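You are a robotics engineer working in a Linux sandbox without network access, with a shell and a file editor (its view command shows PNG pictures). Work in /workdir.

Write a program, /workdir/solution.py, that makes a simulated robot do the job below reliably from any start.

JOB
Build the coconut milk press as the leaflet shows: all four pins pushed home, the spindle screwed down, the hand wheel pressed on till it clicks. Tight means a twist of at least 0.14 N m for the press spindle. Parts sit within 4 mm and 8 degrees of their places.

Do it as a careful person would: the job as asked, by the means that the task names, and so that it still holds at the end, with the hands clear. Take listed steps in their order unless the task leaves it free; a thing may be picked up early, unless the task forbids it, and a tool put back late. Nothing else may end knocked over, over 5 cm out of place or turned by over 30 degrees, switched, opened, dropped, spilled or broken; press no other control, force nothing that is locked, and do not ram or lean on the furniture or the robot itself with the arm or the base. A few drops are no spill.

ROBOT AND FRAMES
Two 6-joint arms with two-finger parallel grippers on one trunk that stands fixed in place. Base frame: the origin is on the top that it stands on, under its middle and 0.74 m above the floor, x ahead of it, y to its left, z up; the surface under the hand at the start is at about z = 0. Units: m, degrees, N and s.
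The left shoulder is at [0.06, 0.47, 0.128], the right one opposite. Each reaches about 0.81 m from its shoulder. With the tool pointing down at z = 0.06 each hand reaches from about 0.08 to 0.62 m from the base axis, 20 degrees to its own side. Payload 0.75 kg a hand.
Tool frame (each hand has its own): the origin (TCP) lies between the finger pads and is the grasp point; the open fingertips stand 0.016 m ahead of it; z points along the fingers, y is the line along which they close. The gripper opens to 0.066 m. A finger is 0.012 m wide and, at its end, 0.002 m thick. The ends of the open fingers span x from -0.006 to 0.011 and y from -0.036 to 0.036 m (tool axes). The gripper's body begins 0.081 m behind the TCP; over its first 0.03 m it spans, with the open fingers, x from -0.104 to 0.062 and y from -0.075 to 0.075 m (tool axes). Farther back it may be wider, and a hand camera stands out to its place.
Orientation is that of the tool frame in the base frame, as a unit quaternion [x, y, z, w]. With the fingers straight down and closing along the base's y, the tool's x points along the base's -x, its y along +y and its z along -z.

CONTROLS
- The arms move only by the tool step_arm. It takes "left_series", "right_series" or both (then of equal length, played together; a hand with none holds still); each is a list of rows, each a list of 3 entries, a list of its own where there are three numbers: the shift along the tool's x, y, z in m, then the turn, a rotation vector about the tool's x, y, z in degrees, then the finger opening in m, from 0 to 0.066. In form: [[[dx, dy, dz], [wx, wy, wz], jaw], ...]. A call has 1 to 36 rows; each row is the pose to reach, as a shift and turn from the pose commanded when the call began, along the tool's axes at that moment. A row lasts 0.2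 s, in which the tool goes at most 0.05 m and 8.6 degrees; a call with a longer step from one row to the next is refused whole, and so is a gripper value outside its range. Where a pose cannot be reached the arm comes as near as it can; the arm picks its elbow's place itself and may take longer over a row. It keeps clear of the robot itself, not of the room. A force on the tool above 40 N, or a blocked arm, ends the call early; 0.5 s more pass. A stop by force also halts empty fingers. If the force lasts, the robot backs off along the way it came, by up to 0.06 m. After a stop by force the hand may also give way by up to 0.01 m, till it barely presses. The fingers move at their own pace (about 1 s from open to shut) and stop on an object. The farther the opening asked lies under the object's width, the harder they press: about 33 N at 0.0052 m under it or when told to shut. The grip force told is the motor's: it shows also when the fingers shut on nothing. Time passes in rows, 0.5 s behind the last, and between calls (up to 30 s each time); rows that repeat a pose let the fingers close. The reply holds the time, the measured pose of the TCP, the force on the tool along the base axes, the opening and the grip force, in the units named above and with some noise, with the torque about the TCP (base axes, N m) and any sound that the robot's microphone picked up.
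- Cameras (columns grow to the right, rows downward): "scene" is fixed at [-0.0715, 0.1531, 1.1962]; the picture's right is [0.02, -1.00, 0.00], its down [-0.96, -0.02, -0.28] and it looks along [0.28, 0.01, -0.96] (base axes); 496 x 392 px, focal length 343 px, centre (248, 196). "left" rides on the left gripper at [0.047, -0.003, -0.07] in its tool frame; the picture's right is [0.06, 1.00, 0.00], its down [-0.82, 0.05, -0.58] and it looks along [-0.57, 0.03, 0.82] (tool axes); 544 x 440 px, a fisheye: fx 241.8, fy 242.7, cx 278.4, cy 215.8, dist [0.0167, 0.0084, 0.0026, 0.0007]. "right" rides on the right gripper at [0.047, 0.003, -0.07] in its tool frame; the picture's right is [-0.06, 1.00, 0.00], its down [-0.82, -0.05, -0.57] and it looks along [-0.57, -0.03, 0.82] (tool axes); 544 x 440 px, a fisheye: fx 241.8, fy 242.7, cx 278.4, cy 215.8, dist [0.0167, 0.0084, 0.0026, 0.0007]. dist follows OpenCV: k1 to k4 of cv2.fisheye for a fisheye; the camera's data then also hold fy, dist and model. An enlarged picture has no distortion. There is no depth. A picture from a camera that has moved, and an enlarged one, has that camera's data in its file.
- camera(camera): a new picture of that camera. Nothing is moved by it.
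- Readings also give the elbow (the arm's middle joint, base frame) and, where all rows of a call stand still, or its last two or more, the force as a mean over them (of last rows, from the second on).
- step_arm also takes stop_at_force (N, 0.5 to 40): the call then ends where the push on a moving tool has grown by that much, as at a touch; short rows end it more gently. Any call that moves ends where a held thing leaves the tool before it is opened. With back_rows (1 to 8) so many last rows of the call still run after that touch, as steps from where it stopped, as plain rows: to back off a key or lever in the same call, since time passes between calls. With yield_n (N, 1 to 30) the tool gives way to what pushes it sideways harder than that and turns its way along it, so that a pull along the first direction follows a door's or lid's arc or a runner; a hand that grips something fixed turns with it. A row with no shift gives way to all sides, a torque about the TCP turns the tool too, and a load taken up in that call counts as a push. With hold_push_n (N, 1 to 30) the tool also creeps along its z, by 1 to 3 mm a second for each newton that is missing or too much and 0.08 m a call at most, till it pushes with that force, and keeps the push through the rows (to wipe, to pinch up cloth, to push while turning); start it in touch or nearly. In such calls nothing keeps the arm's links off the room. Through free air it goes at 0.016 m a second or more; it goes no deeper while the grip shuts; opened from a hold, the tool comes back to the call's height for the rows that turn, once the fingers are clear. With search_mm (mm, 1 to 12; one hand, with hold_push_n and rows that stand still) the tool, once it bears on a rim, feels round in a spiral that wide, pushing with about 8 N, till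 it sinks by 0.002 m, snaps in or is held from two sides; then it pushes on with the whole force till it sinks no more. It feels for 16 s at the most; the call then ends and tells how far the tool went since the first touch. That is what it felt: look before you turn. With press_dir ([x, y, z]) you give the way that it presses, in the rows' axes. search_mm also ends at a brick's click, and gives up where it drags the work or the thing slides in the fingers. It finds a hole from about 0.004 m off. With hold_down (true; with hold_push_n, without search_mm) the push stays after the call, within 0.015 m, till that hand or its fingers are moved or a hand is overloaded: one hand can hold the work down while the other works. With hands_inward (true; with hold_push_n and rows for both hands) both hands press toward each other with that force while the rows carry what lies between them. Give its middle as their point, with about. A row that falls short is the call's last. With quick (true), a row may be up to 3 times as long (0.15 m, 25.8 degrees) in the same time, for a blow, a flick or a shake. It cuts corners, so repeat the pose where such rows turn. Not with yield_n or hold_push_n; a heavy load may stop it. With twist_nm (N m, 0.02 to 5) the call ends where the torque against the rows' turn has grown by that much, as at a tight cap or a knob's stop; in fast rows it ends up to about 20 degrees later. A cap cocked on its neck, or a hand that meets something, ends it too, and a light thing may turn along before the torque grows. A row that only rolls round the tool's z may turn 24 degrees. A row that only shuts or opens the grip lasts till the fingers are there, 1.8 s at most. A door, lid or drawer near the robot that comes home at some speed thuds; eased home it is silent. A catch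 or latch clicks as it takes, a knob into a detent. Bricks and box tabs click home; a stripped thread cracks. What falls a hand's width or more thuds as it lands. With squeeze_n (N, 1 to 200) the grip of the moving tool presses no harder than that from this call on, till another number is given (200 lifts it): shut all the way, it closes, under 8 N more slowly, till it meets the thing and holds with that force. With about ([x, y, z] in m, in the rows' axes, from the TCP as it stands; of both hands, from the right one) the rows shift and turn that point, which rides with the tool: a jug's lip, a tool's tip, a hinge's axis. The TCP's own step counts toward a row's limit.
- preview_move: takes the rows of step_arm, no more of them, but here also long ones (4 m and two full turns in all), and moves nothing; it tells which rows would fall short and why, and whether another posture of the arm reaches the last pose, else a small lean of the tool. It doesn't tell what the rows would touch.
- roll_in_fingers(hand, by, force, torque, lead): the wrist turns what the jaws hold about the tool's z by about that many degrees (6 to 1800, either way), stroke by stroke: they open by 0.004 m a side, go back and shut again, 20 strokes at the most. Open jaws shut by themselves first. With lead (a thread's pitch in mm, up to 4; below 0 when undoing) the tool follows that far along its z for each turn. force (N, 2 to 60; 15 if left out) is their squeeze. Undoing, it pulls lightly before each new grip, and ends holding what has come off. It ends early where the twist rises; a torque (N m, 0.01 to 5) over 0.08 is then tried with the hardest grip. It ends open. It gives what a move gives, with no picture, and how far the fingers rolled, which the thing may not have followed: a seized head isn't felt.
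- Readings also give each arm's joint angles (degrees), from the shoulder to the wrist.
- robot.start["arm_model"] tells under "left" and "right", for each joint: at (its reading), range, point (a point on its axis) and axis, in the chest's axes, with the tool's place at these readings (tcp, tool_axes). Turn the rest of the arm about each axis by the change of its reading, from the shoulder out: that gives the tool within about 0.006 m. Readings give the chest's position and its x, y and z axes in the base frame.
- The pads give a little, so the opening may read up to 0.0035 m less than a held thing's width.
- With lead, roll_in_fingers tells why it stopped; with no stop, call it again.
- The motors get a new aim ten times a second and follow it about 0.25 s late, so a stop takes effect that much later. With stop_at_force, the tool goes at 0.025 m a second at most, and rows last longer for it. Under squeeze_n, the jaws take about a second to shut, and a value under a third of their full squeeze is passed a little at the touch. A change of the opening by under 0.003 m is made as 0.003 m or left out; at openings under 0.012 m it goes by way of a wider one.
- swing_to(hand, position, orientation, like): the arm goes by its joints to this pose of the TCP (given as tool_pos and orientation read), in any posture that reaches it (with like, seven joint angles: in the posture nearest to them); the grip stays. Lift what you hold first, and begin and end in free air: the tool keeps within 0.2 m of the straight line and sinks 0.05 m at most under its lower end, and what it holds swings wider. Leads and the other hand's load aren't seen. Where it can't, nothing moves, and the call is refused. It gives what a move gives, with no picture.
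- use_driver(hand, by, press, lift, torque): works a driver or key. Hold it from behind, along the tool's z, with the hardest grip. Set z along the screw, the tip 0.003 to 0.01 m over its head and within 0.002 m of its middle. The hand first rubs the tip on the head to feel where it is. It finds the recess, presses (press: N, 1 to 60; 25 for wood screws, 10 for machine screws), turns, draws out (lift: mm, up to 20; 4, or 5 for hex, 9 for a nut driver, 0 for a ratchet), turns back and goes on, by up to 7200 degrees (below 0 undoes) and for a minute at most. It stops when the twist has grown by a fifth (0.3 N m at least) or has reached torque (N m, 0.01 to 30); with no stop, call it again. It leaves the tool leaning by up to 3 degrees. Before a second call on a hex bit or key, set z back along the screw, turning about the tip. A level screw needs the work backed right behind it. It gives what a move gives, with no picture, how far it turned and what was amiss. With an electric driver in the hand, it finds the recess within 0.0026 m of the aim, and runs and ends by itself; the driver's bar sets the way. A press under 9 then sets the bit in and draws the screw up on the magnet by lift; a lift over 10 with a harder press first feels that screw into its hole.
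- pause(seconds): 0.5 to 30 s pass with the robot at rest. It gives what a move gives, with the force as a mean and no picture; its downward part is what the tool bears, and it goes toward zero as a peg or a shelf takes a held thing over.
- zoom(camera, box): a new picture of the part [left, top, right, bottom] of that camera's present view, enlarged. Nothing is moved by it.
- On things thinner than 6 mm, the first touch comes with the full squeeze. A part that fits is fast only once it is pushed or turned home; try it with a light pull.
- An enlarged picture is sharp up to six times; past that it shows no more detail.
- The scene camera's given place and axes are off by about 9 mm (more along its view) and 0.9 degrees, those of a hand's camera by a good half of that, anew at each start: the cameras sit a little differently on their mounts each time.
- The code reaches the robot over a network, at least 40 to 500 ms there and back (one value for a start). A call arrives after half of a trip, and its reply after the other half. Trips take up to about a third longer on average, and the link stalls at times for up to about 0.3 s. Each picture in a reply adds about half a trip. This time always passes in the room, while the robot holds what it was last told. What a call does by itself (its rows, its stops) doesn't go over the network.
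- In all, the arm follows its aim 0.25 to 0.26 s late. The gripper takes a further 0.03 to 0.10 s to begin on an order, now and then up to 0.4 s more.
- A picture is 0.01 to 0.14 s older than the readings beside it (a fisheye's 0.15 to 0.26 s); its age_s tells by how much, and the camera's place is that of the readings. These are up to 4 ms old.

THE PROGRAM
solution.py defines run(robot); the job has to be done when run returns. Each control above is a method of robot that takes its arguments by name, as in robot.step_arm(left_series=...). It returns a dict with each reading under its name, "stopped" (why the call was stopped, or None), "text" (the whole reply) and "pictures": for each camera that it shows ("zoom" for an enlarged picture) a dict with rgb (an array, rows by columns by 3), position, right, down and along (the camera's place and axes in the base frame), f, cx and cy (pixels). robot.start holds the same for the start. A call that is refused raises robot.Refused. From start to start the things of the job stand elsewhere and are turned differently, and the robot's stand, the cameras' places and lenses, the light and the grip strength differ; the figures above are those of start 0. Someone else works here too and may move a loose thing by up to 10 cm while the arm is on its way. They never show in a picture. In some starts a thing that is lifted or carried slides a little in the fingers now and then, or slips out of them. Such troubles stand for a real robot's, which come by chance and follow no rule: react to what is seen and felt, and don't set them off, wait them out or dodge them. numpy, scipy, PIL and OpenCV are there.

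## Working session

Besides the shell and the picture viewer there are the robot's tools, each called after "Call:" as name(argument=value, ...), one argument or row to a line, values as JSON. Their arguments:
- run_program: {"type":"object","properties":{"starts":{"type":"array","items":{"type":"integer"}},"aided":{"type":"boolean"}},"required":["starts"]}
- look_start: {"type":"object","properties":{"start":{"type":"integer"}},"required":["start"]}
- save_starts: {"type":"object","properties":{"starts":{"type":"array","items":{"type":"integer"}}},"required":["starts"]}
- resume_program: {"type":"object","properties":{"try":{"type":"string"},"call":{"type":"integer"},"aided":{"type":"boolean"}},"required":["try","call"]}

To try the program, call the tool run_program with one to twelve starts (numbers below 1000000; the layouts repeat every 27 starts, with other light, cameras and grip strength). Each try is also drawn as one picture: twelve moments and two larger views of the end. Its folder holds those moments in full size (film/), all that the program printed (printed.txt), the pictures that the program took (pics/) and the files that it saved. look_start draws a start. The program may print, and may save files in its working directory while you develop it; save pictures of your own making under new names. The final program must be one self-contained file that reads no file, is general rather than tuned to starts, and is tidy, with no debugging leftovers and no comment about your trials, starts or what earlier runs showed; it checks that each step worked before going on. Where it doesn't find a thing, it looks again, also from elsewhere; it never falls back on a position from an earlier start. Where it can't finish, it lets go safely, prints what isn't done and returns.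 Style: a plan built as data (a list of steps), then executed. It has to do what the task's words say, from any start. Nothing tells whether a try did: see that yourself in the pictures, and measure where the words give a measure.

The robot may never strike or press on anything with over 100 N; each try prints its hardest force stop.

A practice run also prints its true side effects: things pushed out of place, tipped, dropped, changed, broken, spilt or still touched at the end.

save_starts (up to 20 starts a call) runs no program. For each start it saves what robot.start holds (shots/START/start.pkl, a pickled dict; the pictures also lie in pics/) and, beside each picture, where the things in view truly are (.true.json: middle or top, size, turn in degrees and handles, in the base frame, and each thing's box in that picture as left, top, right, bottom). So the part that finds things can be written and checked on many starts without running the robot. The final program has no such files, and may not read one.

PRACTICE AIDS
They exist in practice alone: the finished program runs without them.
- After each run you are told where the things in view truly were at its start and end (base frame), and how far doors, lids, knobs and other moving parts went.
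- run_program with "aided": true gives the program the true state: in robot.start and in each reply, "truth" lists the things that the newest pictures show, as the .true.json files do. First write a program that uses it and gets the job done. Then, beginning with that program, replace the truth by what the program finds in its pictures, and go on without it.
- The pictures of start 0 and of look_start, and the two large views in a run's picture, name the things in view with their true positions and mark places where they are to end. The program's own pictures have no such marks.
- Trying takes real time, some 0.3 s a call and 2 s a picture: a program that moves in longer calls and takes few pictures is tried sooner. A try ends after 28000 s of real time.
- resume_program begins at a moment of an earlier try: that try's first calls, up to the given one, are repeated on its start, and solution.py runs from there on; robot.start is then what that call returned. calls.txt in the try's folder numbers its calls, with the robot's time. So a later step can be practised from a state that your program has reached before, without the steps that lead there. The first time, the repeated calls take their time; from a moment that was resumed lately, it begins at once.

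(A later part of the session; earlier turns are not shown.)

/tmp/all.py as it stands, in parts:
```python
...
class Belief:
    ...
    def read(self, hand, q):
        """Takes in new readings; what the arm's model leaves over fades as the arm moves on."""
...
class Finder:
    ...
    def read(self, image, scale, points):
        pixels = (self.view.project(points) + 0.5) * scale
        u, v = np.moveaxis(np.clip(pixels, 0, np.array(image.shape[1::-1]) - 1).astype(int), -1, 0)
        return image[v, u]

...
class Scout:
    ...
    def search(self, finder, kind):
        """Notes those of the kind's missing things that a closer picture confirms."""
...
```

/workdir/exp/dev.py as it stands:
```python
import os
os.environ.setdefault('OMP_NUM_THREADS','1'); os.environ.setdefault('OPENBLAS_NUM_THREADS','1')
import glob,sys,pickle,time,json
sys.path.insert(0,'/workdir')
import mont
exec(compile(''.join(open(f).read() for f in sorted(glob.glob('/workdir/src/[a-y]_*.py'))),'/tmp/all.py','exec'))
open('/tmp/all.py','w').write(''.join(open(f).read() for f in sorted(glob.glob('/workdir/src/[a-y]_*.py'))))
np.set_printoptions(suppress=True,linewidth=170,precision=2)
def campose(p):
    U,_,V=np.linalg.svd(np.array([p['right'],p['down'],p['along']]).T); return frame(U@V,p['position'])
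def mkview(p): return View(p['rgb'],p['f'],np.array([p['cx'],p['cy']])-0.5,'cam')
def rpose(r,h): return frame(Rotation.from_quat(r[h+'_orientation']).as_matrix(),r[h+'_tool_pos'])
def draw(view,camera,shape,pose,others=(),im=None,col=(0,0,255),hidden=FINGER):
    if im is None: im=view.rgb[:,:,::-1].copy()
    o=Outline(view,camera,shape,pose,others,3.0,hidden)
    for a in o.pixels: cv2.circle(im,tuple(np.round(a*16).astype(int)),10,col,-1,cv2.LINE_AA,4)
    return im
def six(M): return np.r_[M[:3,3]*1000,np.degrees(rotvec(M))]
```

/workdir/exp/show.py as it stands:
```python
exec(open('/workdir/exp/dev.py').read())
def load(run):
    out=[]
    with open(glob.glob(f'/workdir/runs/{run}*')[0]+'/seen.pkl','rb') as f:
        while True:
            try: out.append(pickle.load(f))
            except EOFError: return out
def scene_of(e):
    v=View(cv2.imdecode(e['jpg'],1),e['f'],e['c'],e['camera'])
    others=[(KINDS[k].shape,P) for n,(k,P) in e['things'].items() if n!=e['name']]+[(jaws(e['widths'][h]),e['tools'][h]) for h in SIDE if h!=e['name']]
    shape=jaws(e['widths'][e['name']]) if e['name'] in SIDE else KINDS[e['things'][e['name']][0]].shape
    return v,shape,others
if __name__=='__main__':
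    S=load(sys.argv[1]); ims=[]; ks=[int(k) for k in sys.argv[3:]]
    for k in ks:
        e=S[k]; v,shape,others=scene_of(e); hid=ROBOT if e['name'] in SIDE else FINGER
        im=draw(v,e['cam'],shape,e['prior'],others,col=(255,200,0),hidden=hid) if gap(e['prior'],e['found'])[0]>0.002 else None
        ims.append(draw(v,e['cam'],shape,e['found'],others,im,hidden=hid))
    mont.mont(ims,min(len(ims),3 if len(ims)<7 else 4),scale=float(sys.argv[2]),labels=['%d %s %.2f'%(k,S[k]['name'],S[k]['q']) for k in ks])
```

```bash
cd /workdir && cat > /tmp/t1.py <<'EOF'
import re,sys,numpy as np
np.set_printoptions(suppress=True,precision=1,linewidth=170)
run,h,a,b=sys.argv[1],sys.argv[2],int(sys.argv[3]),int(sys.argv[4])
for blk in open('/workdir/runs/%s/texts.txt'%run).read().split('\n#'):
    n=int(blk.lstrip('#').split()[0])
    if a<=n<=b and h+'_tool_pos' in blk:
        g=lambda k: np.array(eval(re.search(h+'_'+k+r': (\[.*\])',blk).group(1)))
        print(n,blk.split()[1],g('tool_pos')*1000,np.delete(g('joint angles'),2),g('wrist_force'))
EOF
python3 /tmp/t1.py 035_start18 left 403 424; echo; python3 /tmp/t1.py 035_start36 left 553 565; echo; python3 /tmp/t1.py 035_start38 right 219 231; python3 exp/show.py 035_start38 0.8 211 213 214 217 235 236 237 241
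```

```text
403 step_arm [269.2  -7.3  41.2] [  69.3   35.1   74.5   -8.6   65.8 -105.9] [-4.8 11.2 -0.5]
404 step_arm [269.2  -7.3  41.7] [  69.3   35.2   74.4   -8.6   66.  -106. ] [ 1.7 -4.2  1.2]
407 step_arm [288.7  -8.8  40.8] [  67.4   37.    71.3   -8.5   67.  -107.8] [ 0.8 -2.2  0.3]
410 step_arm [293.   -7.3  42.4] [  66.9   36.9   71.    -8.5   67.3 -108.4] [-4.4  7.3 -2.7]
411 step_arm [293.7  -8.4  40.9] [  66.9   37.1   71.1   -8.6   66.8 -108.4] [-3.9  9.9 -2.3]
412 step_arm [299.1  -7.3  39.9] [  66.3   37.4   70.8   -8.6   66.8 -109.1] [-4.4  7.8 -2.7]
416 step_arm [289.9  -7.3  41. ] [  67.3   36.6   72.    -8.8   66.5 -107.9] [  5.8 -12.7  -0.9]
419 step_arm [293.1  -6.6  35.1] [  66.9   37.4   71.8   -8.6   66.2 -108.5] [-3.4  9.8 -3.3]
420 step_arm [294.1  -8.9  38.2] [  66.9   37.3   71.2   -8.6   66.2 -108.8] [ 0.1 -2.  -2.1]
421 step_arm [293.3  -6.8  34.2] [  66.9   37.8   71.1   -8.6   66.9 -108.6] [-0.7  2.7 -1.4]
422 step_arm [294.5  -8.7  41. ] [  66.9   37.1   71.1   -8.7   66.5 -108.5] [-1.6  0.2 -1.9]
423 step_arm [270.7  -7.8  40.5] [  69.2   35.4   74.1   -8.8   66.  -105.7] [ 0.6 -4.9 -2.2]

553 step_arm [270.   26.1 213.6] [58.5 18.9 69.1 15.4 81.9 54.4] [-6.5 10.9 -5.2]
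554 step_arm [274.3   1.1 188.7] [60.  25.2 63.8 14.2 81.8 56.9] [ 2.  -1.  -0.1]
557 step_arm [294.9   0.8 187.8] [58.  27.7 59.7 14.4 83.7 54.7] [ 3.2 -3.1  0.9]
560 step_arm [299.9  -0.1 187.8] [57.6 28.2 59.  14.4 83.6 55.1] [ 4.8 -8.1  3.9]
561 step_arm [299.9   2.3 186.2] [57.7 28.2 59.2 13.7 84.  55.3] [-1.1  2.3 -2.4]
562 step_arm [298.7  -0.1 186.2] [57.7 28.2 59.3 14.5 83.5 54.7] [ 4.8 -6.9  2.6]
563 step_arm [299.5   2.5 181.3] [57.7 28.2 60.1 13.8 83.3 55.5] [-2.7  3.9 -3.7]
564 step_arm [278.6   2.2 184.9] [59.7 25.5 64.  13.9 81.5 57. ] [ 5.3 -9.1  3.3]

219 step_arm [363.7  92.  139.4] [ 58.6  43.4  44.7  10.8  65.6 -19.3] [-10.  -17.4  -6.1]
220 step_arm [363.   92.5 139.6] [ 58.6  43.4  44.7  11.   65.5 -19.7] [4.6 7.  1. ]
223 step_arm [364.8  92.8 123.7] [ 58.4  43.3  48.   11.5  62.  -20.1] [ 1.5  4.1 -3.3]
226 step_arm [364.4  92.6 123.9] [ 58.4  43.3  47.9  11.6  62.2 -20.1] [2.3 4.3 0.5]
227 step_arm [364.5  92.7 123.9] [ 58.4  43.3  47.9  11.6  62.1 -20.1] [4.5 6.2 1.8]
228 step_arm [364.   94.  123.9] [ 58.4  43.3  48.   12.   61.8 -20.7] [5.3 7.7 2.8]
229 step_arm [363.2  90.3 115. ] [ 58.4  43.3  49.4  11.6  61.5 -20.9] [-1.2 -2.8 -2.3]
230 step_arm [364.2  92.2 139.4] [ 58.4  43.3  45.   11.2  65.2 -19.7] [6.1 8.8 0.6]
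```

View /tmp/a.png

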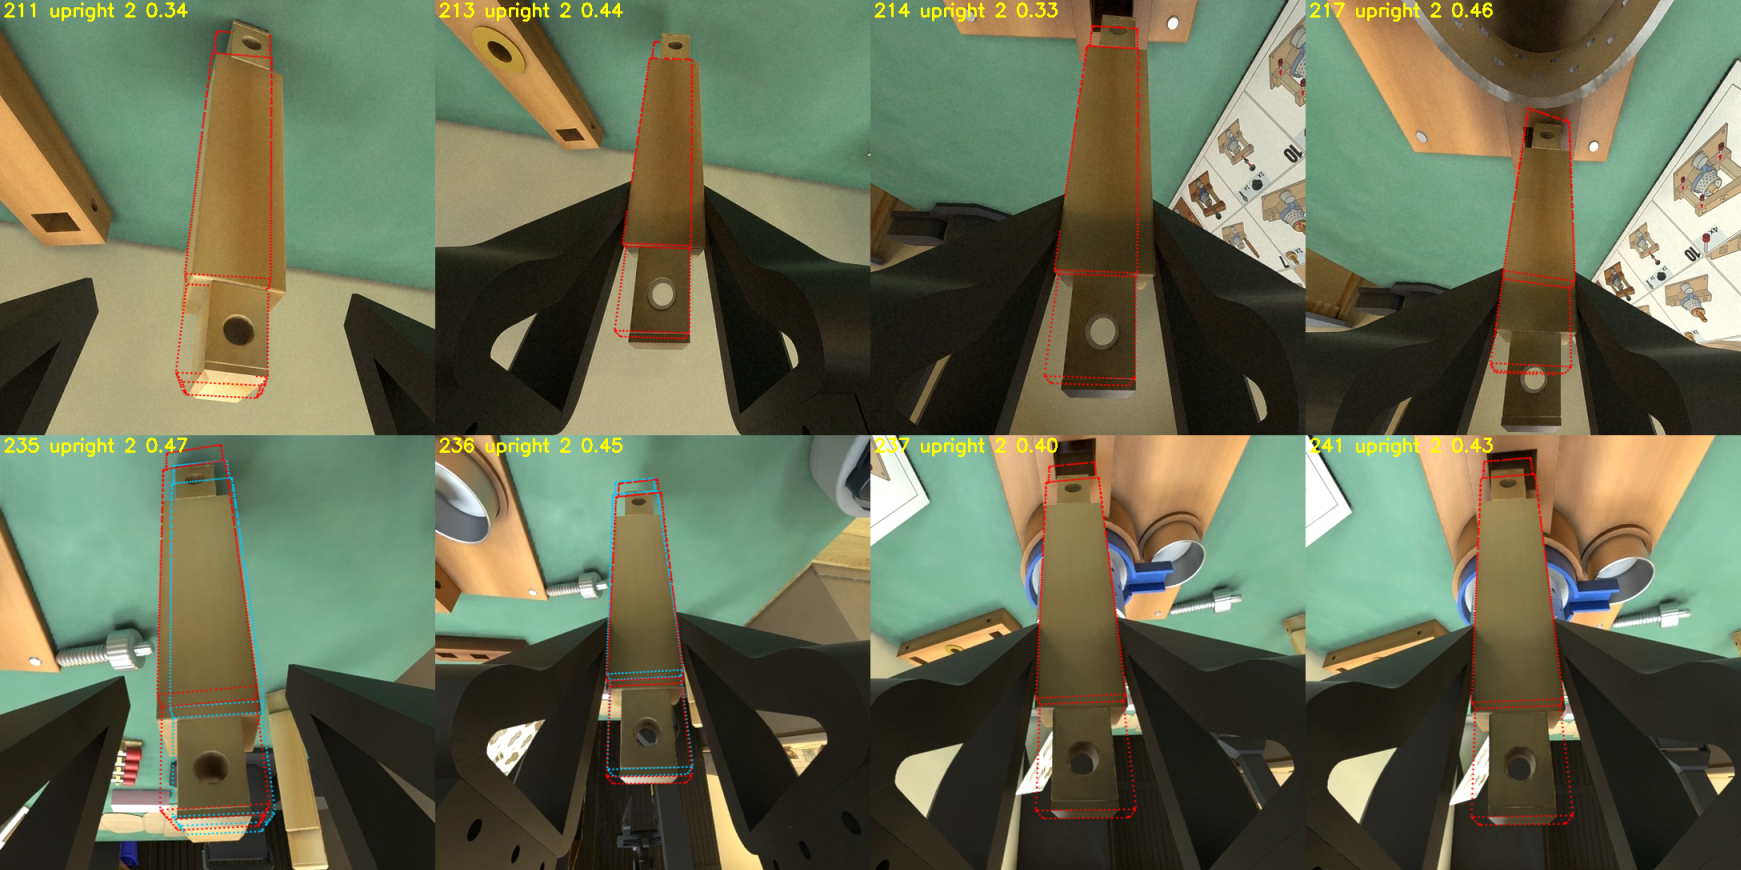

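```bash
cd /workdir && for s in 1 6 14 18 19 29 32 36 37 38; do echo "== $s: $(grep -E 'see#[0-9]+ (left|right) upright' runs/035_start$s/log.txt | awk '{printf "%s:%s%s ", substr($2,5),$5,$6}' | cut -c1-420)"; done; cat src/i_find.py | sed -n 1,140p
```

```text
== 1: 49:1q0.72 53:2q0.76 197:1q0.82 198:1q0.83 199:1q0.81 200:1q0.66 202:1q0.66 204:1q0.63 206:1q0.79 215:2q0.76 216:2q0.70 217:2q0.67 218:2q0.63 220:2q0.59 222:2q0.57 224:2q0.65 
== 6: 53:1q0.67 60:2q0.70 73:2q0.77 190:1q0.80 191:1q0.77 192:1q0.79 193:1q0.70 195:1q0.71 197:1q0.67 199:1q0.80 202:2q0.70 203:2q0.63 204:2q0.60 205:2q0.37 207:2q0.42 209:2q0.40 211:2q0.37 
== 14: 51:1q0.77 63:2q0.73 245:1q0.72 246:1q0.69 247:1q0.68 248:1q0.72 250:1q0.72 252:1q0.67 254:1q0.79 261:2q0.68 262:2q0.67 263:2q0.67 264:2q0.67 266:2q0.63 268:2q0.62 270:2q0.68 
== 18: 58:1q0.63 70:2q0.72 185:2q0.66 186:2q0.69 187:2q0.66 188:2q0.66 190:2q0.64 192:2q0.64 194:2q0.80 198:1q0.71 199:1q0.66 200:1q0.64 201:1q0.39 203:1q0.39 205:1q0.34 207:1q0.33 
== 19: 51:1q0.77 57:2q0.59 67:2q0.76 230:1q0.78 231:1q0.79 232:1q0.75 233:1q0.73 235:1q0.73 237:1q0.69 239:1q0.82 247:2q0.74 248:2q0.67 249:2q0.66 250:2q0.49 252:2q0.49 254:2q0.46 256:2q0.47 258:2q0.46 260:2q0.48 262:2q0.47 264:2q0.48 266:2q0.43 268:2q0.38 
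== 29: 53:2q0.67 61:1q0.77 210:2q0.78 211:2q0.79 212:2q0.78 213:2q0.67 215:2q0.66 217:2q0.65 219:2q0.80 222:1q0.72 223:1q0.63 224:1q0.64 225:1q0.48 227:1q0.47 229:1q0.46 231:1q0.61 
== 32: 50:2q0.78 53:1q0.62 62:1q0.77 190:1q0.71 191:1q0.69 192:1q0.71 193:1q0.70 195:1q0.70 197:1q0.68 199:1q0.80 207:2q0.71 208:2q0.65 209:2q0.63 210:2q0.56 212:2q0.53 214:2q0.52 216:2q0.58 
== 36: 52:1q0.65 54:2q0.70 202:1q0.78 203:1q0.80 204:1q0.74 205:1q0.70 207:1q0.69 209:1q0.67 211:1q0.79 214:2q0.73 215:2q0.73 216:2q0.69 217:2q0.57 219:2q0.58 221:2q0.52 223:2q0.62 
== 37: 168:1q0.77 169:1q0.79 170:1q0.79 171:1q0.70 173:1q0.67 175:1q0.62 177:1q0.80 181:2q0.65 182:2q0.64 183:2q0.60 184:2q0.52 186:2q0.50 188:2q0.45 190:2q0.36 
== 38: 211:2q0.34 212:2q0.40 213:2q0.44 214:2q0.33 216:2q0.34 217:2q0.46 218:2q0.39 219:2q0.39 234:2q0.37 235:2q0.47 236:2q0.45 237:2q0.40 239:2q0.39 241:2q0.43 243:2q0.40 245:2q0.39 247:2q0.39 249:2q0.40 251:2q0.42 253:2q0.42 255:2q0.42 257:2q0.39 259:2q0.39 261:2q0.39 263:2q0.40 265:2q0.41 267:2q0.38 269:2q0.40 271:2q0.42 273:2q0.40 275:2q0.41 276:2q0.45 292:2q0.25 293:2q0.24 325:1q0.76 326:2q0.57 327:1q0.76 328:1q0.77 32


# ---------------------------------------------------------------- finding things anywhere on the bench

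NEAR_CORNER, FAR_CORNER = np.array([-0.02, -0.56]), np.array([0.74, 0.8])


def bench_grid(step):
    x, y = np.meshgrid(*[np.arange(a, b, step) for a, b in zip(NEAR_CORNER, FAR_CORNER)], indexing='ij')
    return np.stack([x, y, 0 * x], -1)


def hue(rgb):
    return np.log((rgb[..., ::2] + 6) / (rgb[..., 1:2] + 6))


def tints(rgb):
    """How well each pixel's colour suits each material, with the bench's colour taken as the white balance."""
    smooth = cv2.GaussianBlur(rgb.astype(np.float32), (0, 0), 1.0)
    hues, known = hue(smooth), hue(COLOURS).astype(np.float32)
    usual, level = known[TABLE], COLOURS[TABLE].mean()
    for reach in (0.22, 0.12):
        alike = np.linalg.norm(hues[::4, ::4] - usual, axis=2) < reach
        if alike.any():
            usual, level = np.median(hues[::4, ::4][alike], axis=0), np.median(smooth[::4, ::4][alike])
    hues, brightness = hues - usual + known[TABLE], smooth.mean(2) / level
    widths = 0.13 + 0.22 * np.linalg.norm(known, axis=1)
    widths[[TABLE, STEEL]] = 0.13, 0.22
    fits = np.dstack([np.exp(-0.5 * ((hues - known[k]) ** 2).sum(2) / widths[k] ** 2) for k in range(FINGER)])
    fits[..., WHITE] *= brightness > 1.1
    fits[..., BLACK] *= brightness < 1.1
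    return fits


class Stencil:
    """A resting shape's outline from one direction, and the materials beside it, as points round the shape."""

    made = {}

    def __init__(self, shape, rest, height, bearing, detail):
        camera = frame(None, carry(rest, shape.middle)) @ turn(EZ, bearing) @ turn(EY, -90 - height) @ shift(z=-1.0)
        view = View(np.zeros((2, 2, 3), np.uint8), 1 / detail, (200, 200), None)
        view.size, self.bearing = np.array([400, 400]), bearing
        outline = Outline(view, camera, shape, rest, [], 3.0)
        points, across = carry(rest, outline.points), outline.normals @ camera[:3, :2].T
        i = evenly(outline.weight, 72)
        self.points, self.tangents = points[i], np.cross(across[i], camera[:3, 2])
        self.change, self.trust = outline.change[i] * outline.trust[i, None], outline.trust[i]
        spots = np.vstack([points + side * 2.2 * detail * across for side in (-1, 1)])
        stuff = render(camera[:3, 3], unit(spots - camera[:3, 3]), [(shape, rest)])[1]
        i = np.r_[evenly((stuff != TABLE) * np.where(stuff == STEEL, 0.1, 1), 16), evenly(stuff == TABLE, 16)]
        self.spots, self.stuff = spots[i], stuff[i]

    @classmethod
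    def facing(cls, kind, rest, yaw, sight, detail):
        """The stencil for a line of sight, and the turn that lays it on the bench."""
        period, bearing = kind.period(rest), heading(sight) - yaw
        key = (kind.name, id(rest), 8 * round((90 - angle(sight, EZ)) / 8), 15 * round(bearing / 15) % period, round(np.log2(detail)))
        if key not in cls.made:
            cls.made[key] = cls(kind.shape, rest, *key[2:4], detail)
        return cls.made[key], hinge(True, yaw + period * round((bearing - key[3]) / period))


def evenly(weights, count):
    """Indices spread evenly over weighted items."""
    return np.searchsorted(np.cumsum(weights) / np.sum(weights), (np.arange(count) * 0.618 + 0.3) % 1)


class Finder:
    """Searches one picture for resting things, leaving out what known bodies cover."""

    def __init__(self, view, camera, cov, bodies):
        self.view, self.camera, self.cov, self.bodies, self.scaled = view, camera, cov, [], {}
        self.tints, self.covered = tints(view.rgb), (view.rgb.max(2) == 0).astype(np.uint8)
        self.bare, self.index = self.tints[..., TABLE] > 0.5, np.arange(self.covered.size, dtype=np.int32).reshape(self.covered.shape)
        for body in bodies:
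            self.cover(*body)

    def pixels(self, points):
        return self.view.project(carry(inv(self.camera), points))

    def silhouette(self, shape, pose, mask):
        for piece in shape.pieces:
            local = carry(inv(self.camera) @ pose, np.vstack([piece.low, piece.high]))
            if local[:, 2].max() > 0.02:
                cv2.fillConvexPoly(mask, cv2.convexHull(np.clip(self.view.project(local), -3e4, 3e4).astype(np.int32)), 1)
        return mask

    def cover(self, shape, pose):
        self.bodies.append((shape, pose))
        self.silhouette(shape, pose, self.covered)

    def features(self, scale):
        """For each pixel of a smaller picture: the colour's slopes, the edge's slant, and whether it is open to view."""
        if scale not in self.scaled:
            small = cv2.resize(self.view.rgb, None, fx=scale, fy=scale, interpolation=cv2.INTER_AREA)
            image = cv2.GaussianBlur(small.astype(np.float32), (0, 0), 0.7) @ OPPONENT.T
            slopes = np.concatenate([cv2.Sobel(image, -1, *order, scale=0.125) for order in ((1, 0), (0, 1))], 2)
            slopes /= np.sqrt((slopes ** 2).sum(2, keepdims=True) + 25)
            u, v = slopes[..., :3], slopes[..., 3:]
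            self.scaled[scale] = np.dstack([slopes, (u * u - v * v).sum(2), 2 * (u * v).sum(2), np.ones_like(u[..., 0])])
        features = self.scaled[scale]
        hidden = cv2.resize(cv2.dilate(self.covered, np.ones((5, 5))), features.shape[1::-1], interpolation=cv2.INTER_NEAREST)
        features = features * (1 - hidden[..., None])
        features[[0, -1]], features[:, [0, -1]] = 0, 0
        return features

    def read(self, image, scale, points):
        pixels = (self.view.project(points) + 0.5) * scale
        u, v = np.moveaxis(np.clip(pixels, 0, np.array(image.shape[1::-1]) - 1).astype(int), -1, 0)
        return image[v, u]

    def scores(self, features, scale, stencil, spin, places):
        """The places, of some neighbouring ones, where the stencil's colours fit, and how well it fits there."""
        seen, moves = inv(self.camera) @ spin, places @ self.camera[:3, :3]
        spots = moves[:, None] + carry(seen, stencil.spots)
        index = self.read(self.index, 1, spots)
        tint = np.where(self.covered.ravel()[index], 0.5, self.tints.reshape(-1, FINGER)[index, stencil.stuff])
        tint = np.minimum(tint[:, :16].mean(1) / 0.7, 1) * np.minimum(0.2 + tint[:, 16:].mean(1) / 0.7, 1)
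        hopeful = np.flatnonzero(tint > 0.4)
        if not len(hopeful):
            return []
        points = carry(seen, stencil.points)
        middle = points + moves.mean(0)
        way = unit(self.view.project(middle + 1e-5 * stencil.tangents @ seen[:3, :3].T) - self.view.project(middle))
        nx, ny, plain = -way[:, 1:], way[:, :1], 1 - 0.6 * stencil.trust[:, None]
        weights = np.c_[stencil.change * nx * 0.6, stencil.change * ny * 0.6, plain * (nx ** 2 - ny ** 2), plain * 2 * nx * ny]
        there = self.read(features, scale, moves[hopeful, None] + points)
        score = np.einsum('hnk,nk->h', there[..., :8], weights) / np.maximum(there[..., 8].sum(1), 0.7 * len(points)) * tint[hopeful]
        return [(score[i], tint[hopeful[i]], places[hopeful[i]]) for i in np.argsort(-score)[:6] if score[i] > 0.15]

    def guesses(self, kind, rest, count):
        """The best-fitting poses of a kind of thing that rests in one way."""
        eye, size = self.camera[:3, 3], kind.shape.radius
        detail = eye[2] / max(-self.camera[2, 2], 0.7) / self.view.focal
        scale = 2.0 ** min(np.round(2 * np.log2(detail / np.clip(size / 28, 1.5 * MM, 6 * MM))) / 2, 0)
        features, detail = self.features(scale), detail / scale
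        places = bench_grid(1.6 * detail).reshape(-1, 3)
        pixels = self.pixels(places + carry(rest, kind.shape.middle))
        inside = self.view.holds(pixels)
```

```bash
cd /workdir && cat src/d_vision.py
```

```text
# ---------------------------------------------------------------- matching shapes to pictures

OPPONENT = np.array([[0.45, 0.45, 0.45], [0.95, -0.95, 0], [0.45, 0.45, -0.9]], np.float32)
DICE = np.random.default_rng(0)


class View:
    """An undistorted picture, with the arms' readings at its time."""

    def __init__(self, rgb, focal, centre, camera):
        self.rgb, self.focal, self.centre, self.camera = rgb, focal, np.asarray(centre, float), camera
        self.readings, self.widths = {}, {}
        self.size, self.half = np.array(rgb.shape[1::-1]), None
        smooth = cv2.GaussianBlur(rgb.astype(np.float32), (0, 0), 0.8)
        self.image = smooth @ OPPONENT.T

    def halved(self):
        if self.half is None:
            rgb = cv2.resize(self.rgb[:self.size[1] // 2 * 2, :self.size[0] // 2 * 2], None, fx=0.5, fy=0.5,
                             interpolation=cv2.INTER_AREA)
            self.half = View(rgb, self.focal / 2, (self.centre - 0.5) / 2, self.camera)
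        return self.half

    def grain(self):
        """A slope of colour that plain surfaces rarely show in this picture."""
        step = np.linalg.norm(self.image[::5, 2::3] - self.image[::5, :-2:3], axis=2) / 2
        return float(np.clip(4 * np.percentile(step, 40), 1.2, 4))

    def project(self, points):
        return points[..., :2] / np.maximum(points[..., 2:], 1e-3) * self.focal + self.centre

    def rays(self, pixels):
        return unit(np.c_[(pixels - self.centre) / self.focal, np.ones(len(pixels))])

    def holds(self, pixels, border=3):
        return ((pixels > border) & (pixels < self.size - 1 - border)).all(-1)

    def slopes(self, pixels, normals, reach):
        """The colour's slope across each edge, from -reach to reach pixels off it."""
        steps = np.arange(-reach - 1, reach + 2, dtype=np.float32)
        total = 0
        for side in (-2.0, -0.7, 0.7, 2.0):
            line = (pixels + side * normals[:, ::-1] * (-1, 1))[:, None] + normals[:, None] * steps[:, None]
            total = total + cv2.remap(self.image, line.astype(np.float32), None, cv2.INTER_LINEAR,
                                      borderMode=cv2.BORDER_REPLICATE)
        return (total[:, 2:] - total[:, :-2]) / 8


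class Outline:
    """The edges of a shape that a camera should see, with the change of colour across each."""

    def __init__(self, view, camera, shape, pose, others, spacing=4.0, hidden=ROBOT):
        self.view, self.seen = view, inv(camera) @ pose
        points, tangents = shape.edges(inv(self.seen)[:3, 3])
        local = carry(self.seen, points)
        pixels = view.project(local)
        way = view.project(local + 1e-5 * tangents @ self.seen[:3, :3].T) - pixels
        scale = view.focal / np.maximum(local[:, 2], 1e-3)
        keep = (local[:, 2] > 0.02) & view.holds(pixels) & (np.linalg.norm(way, axis=1) > 2e-6 * scale)
        i = np.flatnonzero(keep)
        eye, bodies = camera[:3, 3], [(shape, pose)] + list(others)
        depth = render(eye, unit(local[i]) @ camera[:3, :3].T, bodies, -0.25 * MM)[0]
        i = i[depth > np.linalg.norm(local[i], axis=1) - 0.2 * MM]
        slant = np.round(np.arctan2(way[i, 1], way[i, 0]) % np.pi * 4 / np.pi) % 4
        cells = np.c_[np.floor(pixels[i] / spacing), slant] @ (1, 4096, 4096 ** 2)
        i = i[np.unique(cells, return_index=True)[1]]
        normals = unit(way[i])[:, ::-1] * (-1, 1)
        off = normals * np.maximum(1.5, 0.5 * MM * scale[i])[:, None]
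        rays = view.rays(np.vstack([pixels[i] - off, pixels[i] + off])) @ camera[:3, :3].T
        depth, material, colour, light = render(eye, rays, bodies)
        covered = (material >= hidden) & (depth < np.tile(np.linalg.norm(local[i], axis=1), 2) + 3 * MM)
        material, colour, light = material.reshape(2, -1), colour.reshape(2, -1, 3), light.reshape(2, -1)
        keep = ~covered.reshape(2, -1).any(0) & (material != TABLE).any(0)
        self.points, self.pixels, self.normals = points[i][keep], pixels[i][keep], normals[keep]
        self.scale, self.material = scale[i][keep], material[:, keep]
        change = (colour[1] - colour[0])[keep] @ OPPONENT.T
        contrast = np.linalg.norm(change, axis=1)
        plain = (material[0] == material[1])[keep] & (light.min(0) > 0.7)[keep]
        self.trust = np.where(contrast > 22, np.where(plain, 0.35, 1.0), 0.0)
        self.change = unit(np.nan_to_num(change))
        self.weight = np.where(contrast > 22, np.where(plain, 0.7, 1.0), np.where(np.isnan(contrast), 0.6, 0.25))

    def jacobian(self):
        """Pixels across each edge for a small twist of the shape."""
        local = carry(self.seen, self.points)
        pull = np.c_[self.normals, -(self.normals * local[:, :2]).sum(1) / local[:, 2]] * self.scale[:, None]
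        pull = pull @ self.seen[:3, :3]
        return np.c_[pull, np.cross(self.points, pull)]

    def candidates(self, reach, most=5):
        """Offsets and merits of the picture's edges that could be each of these."""
        slope = self.view.slopes(self.pixels, self.normals, reach + 1)
        size = np.linalg.norm(slope, axis=2)
        agree = (slope * self.change[:, None]).sum(2) / (size + 1e-6)
        plain = self.view.grain()
        merit = size ** 2 / (size ** 2 + plain ** 2) * np.clip(0.85 + self.trust[:, None] * (1.1 * agree - 0.65), 0.05, 1)
        before, middle, after = size[:, :-2], size[:, 1:-1], size[:, 2:]
        merit = np.where((middle >= before) & (middle > after) & (middle > 0.5 * plain), merit[:, 1:-1], 0)
        offset = np.arange(-reach, reach + 1) + np.clip(0.5 * (before - after) / (before - 2 * middle + after - 1e-9), -1, 1)
        best = np.argsort(-merit, axis=1)[:, :most]
        return np.take_along_axis(offset, best, 1), np.take_along_axis(merit, best, 1)


class Evidence:
    """What a picture says about small moves z of an outline, in units of the prior's deviation."""

    def __init__(self, outline, root, reach, least=0.2 * MM):
        self.jacobian = outline.jacobian() @ root
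        self.offset, self.merit = outline.candidates(reach, 3 + reach // 5)
        self.weight = outline.weight
        self.width = np.maximum(0.7, least * outline.scale)

    def nearest(self, z, blur):
        miss = self.offset[None] - (z @ self.jacobian.T)[..., None]
        fit = self.merit * np.exp(-0.5 * (miss / (blur * self.width[:, None])) ** 2)
        best = fit.argmax(2)[..., None]
        return np.take_along_axis(miss, best, 2)[..., 0], np.take_along_axis(fit, best, 2)[..., 0]

    def quality(self, z, blur=1.0):
        return self.nearest(z, blur)[1] @ self.weight / self.weight.sum()

    def guesses(self, count):
        """Moves that each explain a few edges drawn at random."""
        rows = np.arange(count)
        z, cov = np.zeros((count, 6)), np.tile(np.eye(6), (count, 1, 1))
        odds = self.weight * self.merit[:, 0] + 1e-6
        for _ in range(9):
            drawn = DICE.choice(len(odds), (count, 5), p=odds / odds.sum())
            spread = np.einsum('hki,hij,hkj->hk', self.jacobian[drawn], cov, self.jacobian[drawn])
            pick = spread.argmax(1)
            i = drawn[rows, pick]
            variance = spread[rows, pick] + (1.5 * self.width[i]) ** 2
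            miss = self.offset[i] - (z * self.jacobian[i]).sum(1, keepdims=True)
            chance = self.merit[i] * np.exp(-0.25 * miss ** 2 / variance[:, None])
            k = (chance * DICE.exponential(size=chance.shape) ** 2).argmax(1)
            gain = np.einsum('hij,hj->hi', cov, self.jacobian[i]) / variance[:, None]
            gain *= chance[rows, k, None] > 0.03
            z += gain * miss[rows, k, None]
            cov -= gain[:, :, None] * gain[:, None] * variance[:, None, None]
        return z

    def polish(self, z, home, blurs):
        """Reweighted least squares from each move; also the information at the end."""
        for blur in blurs:
            miss, fit = self.nearest(z, blur)
            weight = fit * self.weight / (blur * self.width) ** 2 * 0.5
            information = np.einsum('hn,ni,nj->hij', weight, self.jacobian, self.jacobian, optimize=True)
            z = z + np.linalg.solve(information + np.eye(6), ((weight * miss) @ self.jacobian + home - z)[..., None])[..., 0]
        return z, information


class Match:
    def __init__(self, pose, information=np.zeros((6, 6)), quality=0.0, weight=0.0, surprise=0.0):
        self.pose, self.information = pose, information
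        self.quality, self.weight, self.surprise = quality, weight, surprise


def match(view, camera, shape, pose, cov, others=(), hidden=FINGER):
    """The pose near `pose` (covariance `cov`) at which the shape's edges fit the picture best."""
    root = np.linalg.cholesky(cov + 1e-14 * np.eye(6))
    whiten = np.linalg.inv(root)
    outline = Outline(view, camera, shape, pose, others, 5.0, hidden)
    if outline.weight.sum() < 12:
        return Match(pose)
    spread = np.percentile(np.linalg.norm(outline.jacobian() @ root, axis=1), 90)
    levels = [view]
    while spread > 14 and len(outline.pixels) > 110 and len(levels) < 4:
        levels.insert(0, levels[0].halved())
        outline, spread = Outline(levels[0], camera, shape, pose, others, 4.0, hidden), spread / 2
    evidence = Evidence(outline, root, int(np.clip(3 * spread + 2, 4, 45)))
    worth = 0.25 * min(outline.weight.sum(), 400)
    blur = float(np.clip(spread / 6, 1.3, 2.5))
    z = np.vstack([np.zeros(6), evidence.guesses(int(np.clip(40 * spread, 60, 400)))])
    z = z[np.argsort((z * z).sum(1) / 2 - worth * evidence.quality(z, 1.5 * blur))[:24]]
    z = evidence.polish(z, 0, (2 * blur, 1.5 * blur, blur, blur))[0]
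    cost = (z * z).sum(1) / 2 - worth * evidence.quality(z, blur)
    starts = []
    for k in np.argsort(cost):
        distinct = all(np.percentile(np.abs(evidence.jacobian @ (z[k] - s)), 85) > 2.5 for s in starts)
        if distinct and len(starts) < 3 and cost[k] < cost.min() + 0.12 * worth:
            starts.append(z[k])
    results = [Match(pose)]
    for start in starts:
        found = pose @ twist(root @ start)
        for level, reach in [(level, 6) for level in levels] + [(view, 3)]:
            blurs = (3, 2.5, 2, 1.5, 1.2) if reach > 3 else (1.5, 1.2, 1, 1)
            outline = Outline(level, camera, shape, found, others, 4.0, hidden)
            if outline.weight.sum() < 12:
                break
            evidence = Evidence(outline, root, reach)
            step, information = evidence.polish(np.zeros((1, 6)), whiten @ untwist(inv(found) @ pose), blurs)
            found = found @ twist(root @ step[0])
        else:
            results.append(Match(found, whiten.T @ information[0] @ whiten, float(evidence.quality(step)[0]),
                                 float(outline.weight.sum()), norm(whiten @ untwist(inv(pose) @ found))))
    return max(results, key=lambda m: worth * m.quality - m.surprise ** 2 / 2)
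```

```bash
cd /workdir && python3 exp/show.py 035_start6 0.8 204 205 209 211 && cp /tmp/a.png /tmp/a1.png && python3 exp/show.py 035_start18 0.8 200 201 207 && cp /tmp/a.png /tmp/a2.png && python3 exp/show.py 035_start19 0.8 250 258 268 && python3 -c "
import cv2,numpy as np
ims=[cv2.imread('/tmp/%s.png'%n) for n in ('a1','a2','a')]
w=max(i.shape[1] for i in ims)
cv2.imwrite('/tmp/b.png',np.vstack([np.pad(i,((0,0),(0,w-i.shape[1]),(0,0))) for i in ims]))"; sed -n 140,195p src/i_find.py
```

```text
        inside = self.view.holds(pixels)
        busy = cv2.blur((~self.bare & (self.covered == 0)).astype(np.float32), (int(1.4 * size / detail / scale),) * 2)
        places = places[inside][busy[tuple(pixels[inside].astype(int).T[::-1])] > 0.1]
        cells = np.floor(places[:, :2] / (0.15 * eye[2] + 0.02)) @ (1, 100)
        found = []
        for group in [places[cells == cell] for cell in np.unique(cells)]:
            span = min(kind.period(rest), kind.span)
            for yaw in np.linspace(-span / 2, span / 2, int(np.ceil(span / np.degrees(3 * detail / size))), endpoint=False):
                stencil, spin = Stencil.facing(kind, rest, yaw, eye - group.mean(0), detail)
                found += [guess + (yaw,) for guess in self.scores(features, scale, stencil, spin, group)]
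        poses, obstacles = [], Obstacles(self.bodies, floor=-1.0)
        for score, tint, place, yaw in sorted(found, key=lambda guess: -guess[0])[:600]:
            pose = frame(None, place) @ turn(EZ, yaw) @ rest
            if len(poses) < count and not any(kind.alike(pose, other[2]) for other in poses):
                poses += [(score, tint, pose)] * bool(obstacles.room(pose, kind.skin) > -0.012)
        return poses, detail

    def apart(self, shape, pose):
        """How much of what lies just round a thing's outline is bare bench or known."""
        mask = self.silhouette(shape, pose, np.zeros_like(self.covered))
        away = cv2.distanceTransform(1 - mask, cv2.DIST_L2, 3) * norm(pose[:3, 3] - self.camera[:3, 3]) / self.view.focal
        ring = (away > 0.003) & (away < 0.008)
        return float((self.bare | (self.covered > 0))[ring].mean()) if ring.any() else 0.0

    def find(self, kind):
        """The resting poses in which such a thing may be seen here, each after its merit."""
        finds = []
        for rest in kind.rests:
            guesses, detail = self.guesses(kind, rest, 3 + len(kind.names))
            for score, tint, pose in guesses:
                if score > 0.55 * guesses[0][0]:
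                    link = adjoint(inv(pose) @ self.camera)
                    prior = kind.resting_doubt(pose, 1.5 * detail / MM, np.degrees(2.5 * detail / kind.shape.radius))
                    prior += link @ self.cov @ link.T + doubt(0.7, 0.3)
                    found = match(self.view, self.camera, kind.shape, pose, prior, self.bodies)
                    merit = found.quality * tint * self.apart(kind.shape, found.pose) + score / 3
                    log('      find', kind.name, 'm%.2f q%.2f s%.2f t%.2f' % (merit, found.quality, score, tint), found.pose[:3, 3] / MM) if merit > 0.33 else 0  # dev
                    if found.quality >= kind.sure and merit > 0.42:
                        finds.append((merit, kind.laid(found.pose, rest)))
        return finds

    def tint(self, points, material):
        return float(self.read(self.tints, 1, carry(inv(self.camera), points))[..., material].mean())

    def within(self, mask, points, margin):
        """Which points appear inside the mask by this many metres."""
        depth = cv2.distanceTransform(np.pad(mask[1:-1, 1:-1], 1).astype(np.uint8), cv2.DIST_L2, 3)
        local = carry(inv(self.camera), points)
        return self.read(depth, 1, local) * local[..., 2] > margin * self.view.focal

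    def clutter(self):
        """The squares of the bench on which something unknown appears, and the most that can stand on each."""
        strange = self.within(~self.bare, SQUARES, 0.003) & self.within(self.covered == 0, SQUARES, 0.008)
        levels = np.arange(0, TALLEST, SQUARE)
        bare = self.within(self.bare & (self.covered == 0), SQUARES[:, :, None] + np.outer(levels, EZ), 0.007)
        return strange, np.where(bare.any(2), levels[bare.argmax(2)], TALLEST)
```

View /tmp/b.png

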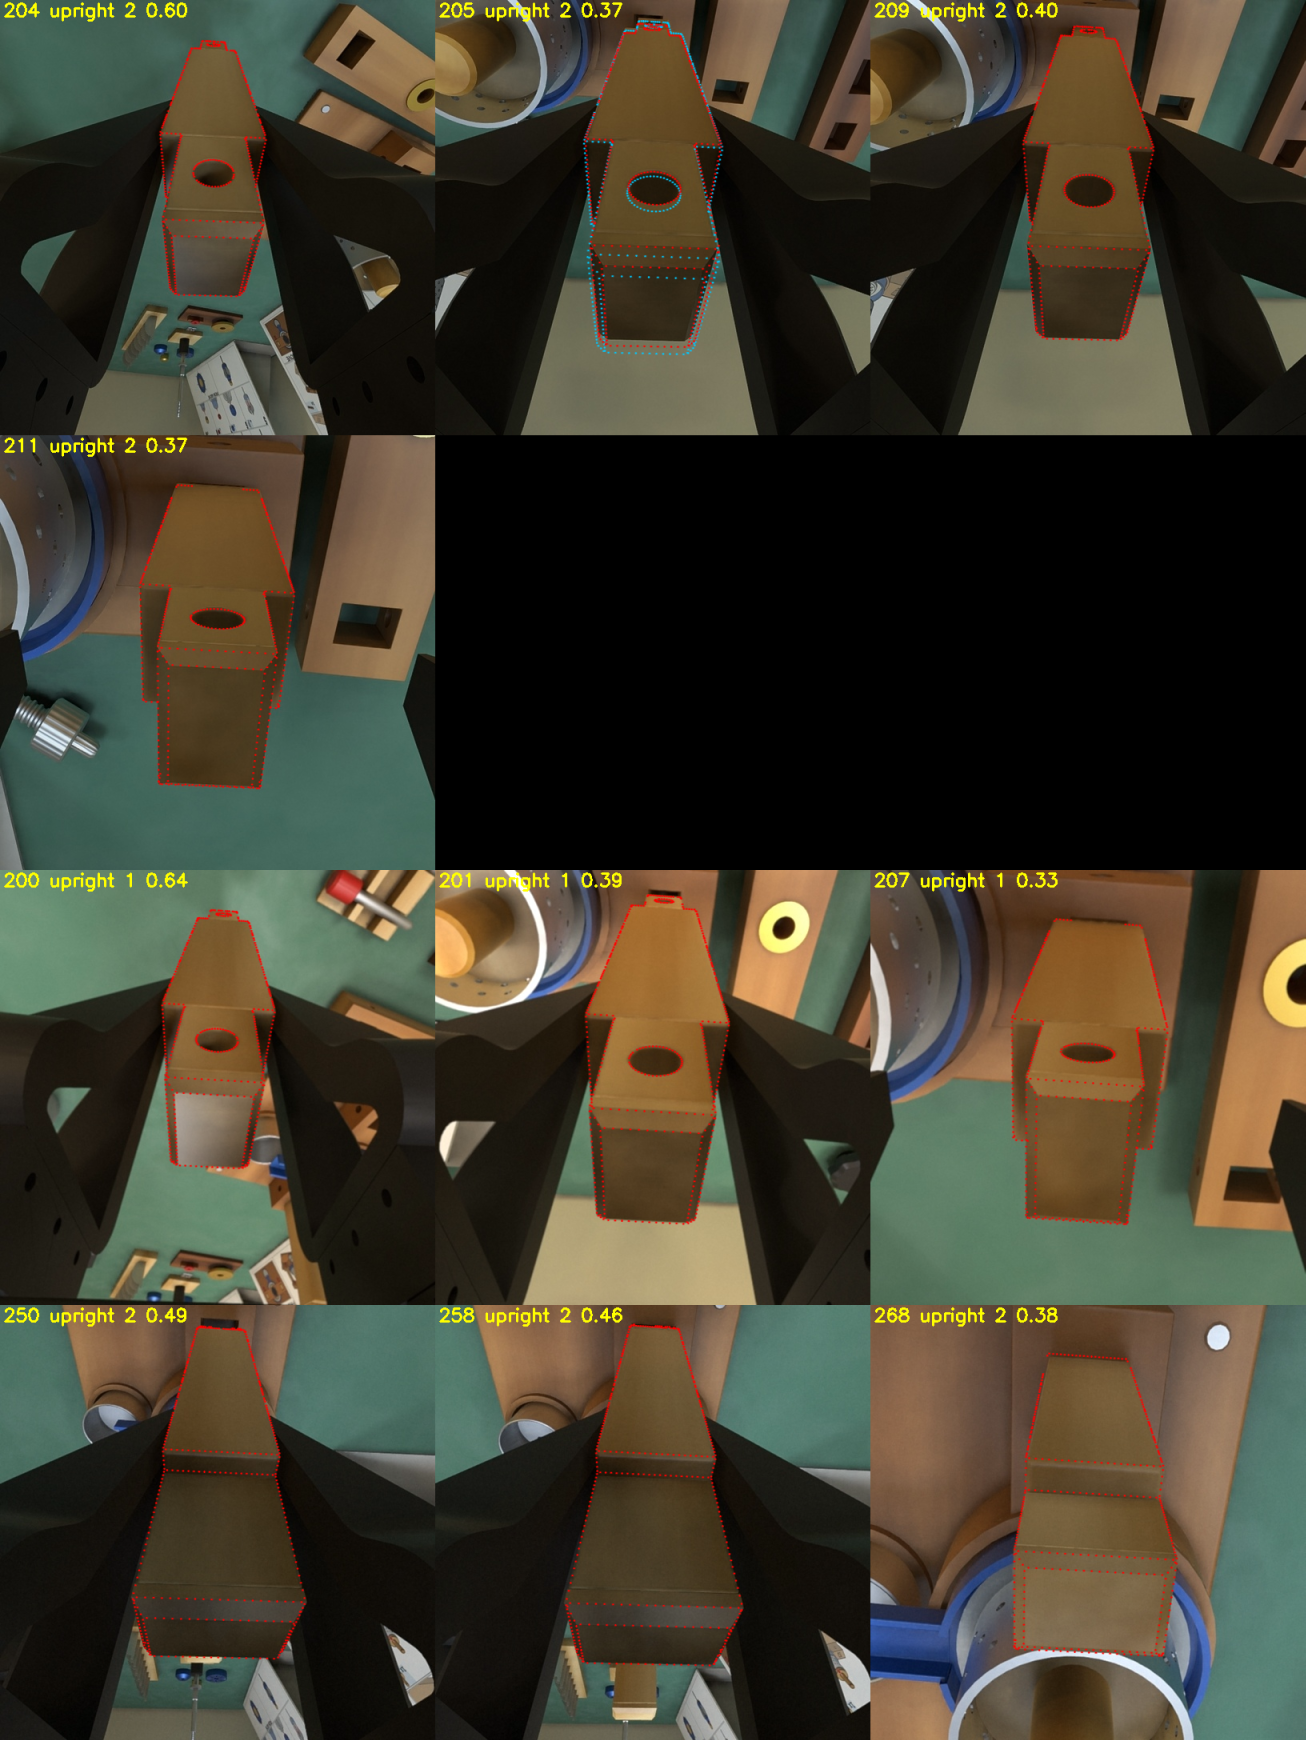

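```bash
cd /workdir && for f in runs/0[23]*/log.txt; do awk -v f=$f '/ hops /{h=$0} /see#/{s=$4" "$5} / gripped /{g=$1} /held thing left|slid in the/{print f, $1, "gripped at", g, "last seen:", s, $0}' $f | cut -c1-150; done; for f in runs/03[015]*/log.txt; do awk -v f=$f '/see#/{s=$4" "$5} / in hand /{gsub(/[\[\]]/," "); if ($4*$4+$5*$5+$6*$6>36) print f, s, $0}' $f; done | cut -c1-140; cat exp/rematch.py
```

```text
runs/030_start11/log.txt 649 gripped at 648 last seen: spindle q0.39 649 TROUBLE the left arm was stopped in row 7 (left hand): the held thing left th
runs/031_start14/log.txt 237 gripped at 236 last seen: sleeve q0.74 237 TROUBLE the right arm was stopped in row 5 (right hand): the held thing left t
runs/031_start6/log.txt 287 gripped at 286 last seen: plunger q0.68 287 TROUBLE the left arm was stopped in row 5 (left hand): the held thing left the
runs/034_start16/log.txt 992 gripped at  last seen: spindle q0.47 992 TROUBLE the left arm was stopped in row 3 (left hand): the held thing left the t
runs/034_start16/log.txt 1243 gripped at 1037 last seen: spindle q0.49 1243 TROUBLE the left arm was stopped in row 2 (left hand): the held thing left
runs/035_start1/log.txt 356 gripped at 355 last seen: beam q0.87 356 TROUBLE the left arm was stopped in row 8 (left hand): the held thing left the to
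runs/035_start14/log.txt 193 gripped at 192 last seen: disc q0.65 193 TROUBLE the right arm was stopped in row 5 (right hand): the held thing left the
runs/035_start29/log.txt 180 gripped at 179 last seen: disc q0.67 180 TROUBLE the right arm was stopped in row 6 (right hand): the held thing left the
runs/035_start38/log.txt 355 gripped at 345 last seen: upright 2 355 TROUBLE the upright 2 has slid in the fingers
runs/030_start0/log.txt pan q0.70 136 in hand  -6.7  0.2  0.4 -0.6  0.2 -8.9  0.003
runs/030_start7/log.txt pan q0.68 144 in hand   6.2 -2.4  0.8 -0.3 -0.1  6.   0.0022
runs/030_start9/log.txt pan q0.62 142 in hand   6.1 -2.4 -0.3 -0.4 -0.2  5.9  0.0022
runs/031_start0/log.txt pan q0.70 134 in hand  -6.2  0.3 -0.1 -0.4  0.1 -8.   0.003
runs/031_start15/log.txt pan q0.79 145 in hand  -1.3  6.5  0.9 -0.1  0.5 -9.4  0.0022
runs/031_start16/log.txt pan q0.74 195 in hand  -6.2  0.9  0.5 -0.2  0.2 -8.1  0.003
runs/031_start7/log.txt pan q0.70 140 in hand   6.2 -2.4  0.9 -0.5  0.1  5.1  0.0022
runs/035_start36/log.txt pan q0.71 146 in hand   6.2 -2.8 -0.6 -0.1  0.   6.4  0.0022
runs/035_start38/log.txt upright 2 658 in hand  -2.1 -6.6 -0.4 -2.2  0.5  0.   0.029
exec(open('/workdir/exp/show.py').read().split("if __name__")[0])
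import collections
out=collections.defaultdict(list); rng=np.random.default_rng(0)
for run in sys.argv[1:]:
    for e in load(run)[::2]:
        if e['name'] in SIDE or e['q']<0.2: continue
        v,shape,others=scene_of(e); K=KINDS[e['things'][e['name']][0]]
        cov=doubt(2,np.array([2,2,.01 if K.round else 2])); P=e['found']@twist(np.linalg.cholesky(cov)@rng.normal(size=6))
        if e['camera']=='scene': cov=doubt(np.array([3,3,.5]),np.array([.2,.2,.01 if K.round else 2]),inv(e['found'])); P=e['found']@twist(np.linalg.cholesky(cov)@rng.normal(size=6))
        m=match(v,e['cam'],shape,P,cov,others)
        err=np.abs(carry(m.pose,shape.middle)-carry(e['found'],shape.middle)).max()*1000
        Q=shift(*(rng.normal(size=2)*0.004+0.02*rng.choice([-1,1],2)))@e['found']; f=match(v,e['cam'],shape,Q,cov,others)
        out[K.name+('/s' if e['camera']=='scene' else '')].append((m.quality,err,f.quality if f.weight>60 else 0))
for k,x in sorted(out.items()):
    x=np.array(x); print('%-10s n%2d q min %.2f med %.2f | err med %.2f max %.1f | false med %.2f max %.2f'%(k,len(x),x[:,0].min(),np.median(x[:,0]),np.median(x[:,1]),x[:,1].max(),np.median(x[:,2]),x[:,2].max()))
```

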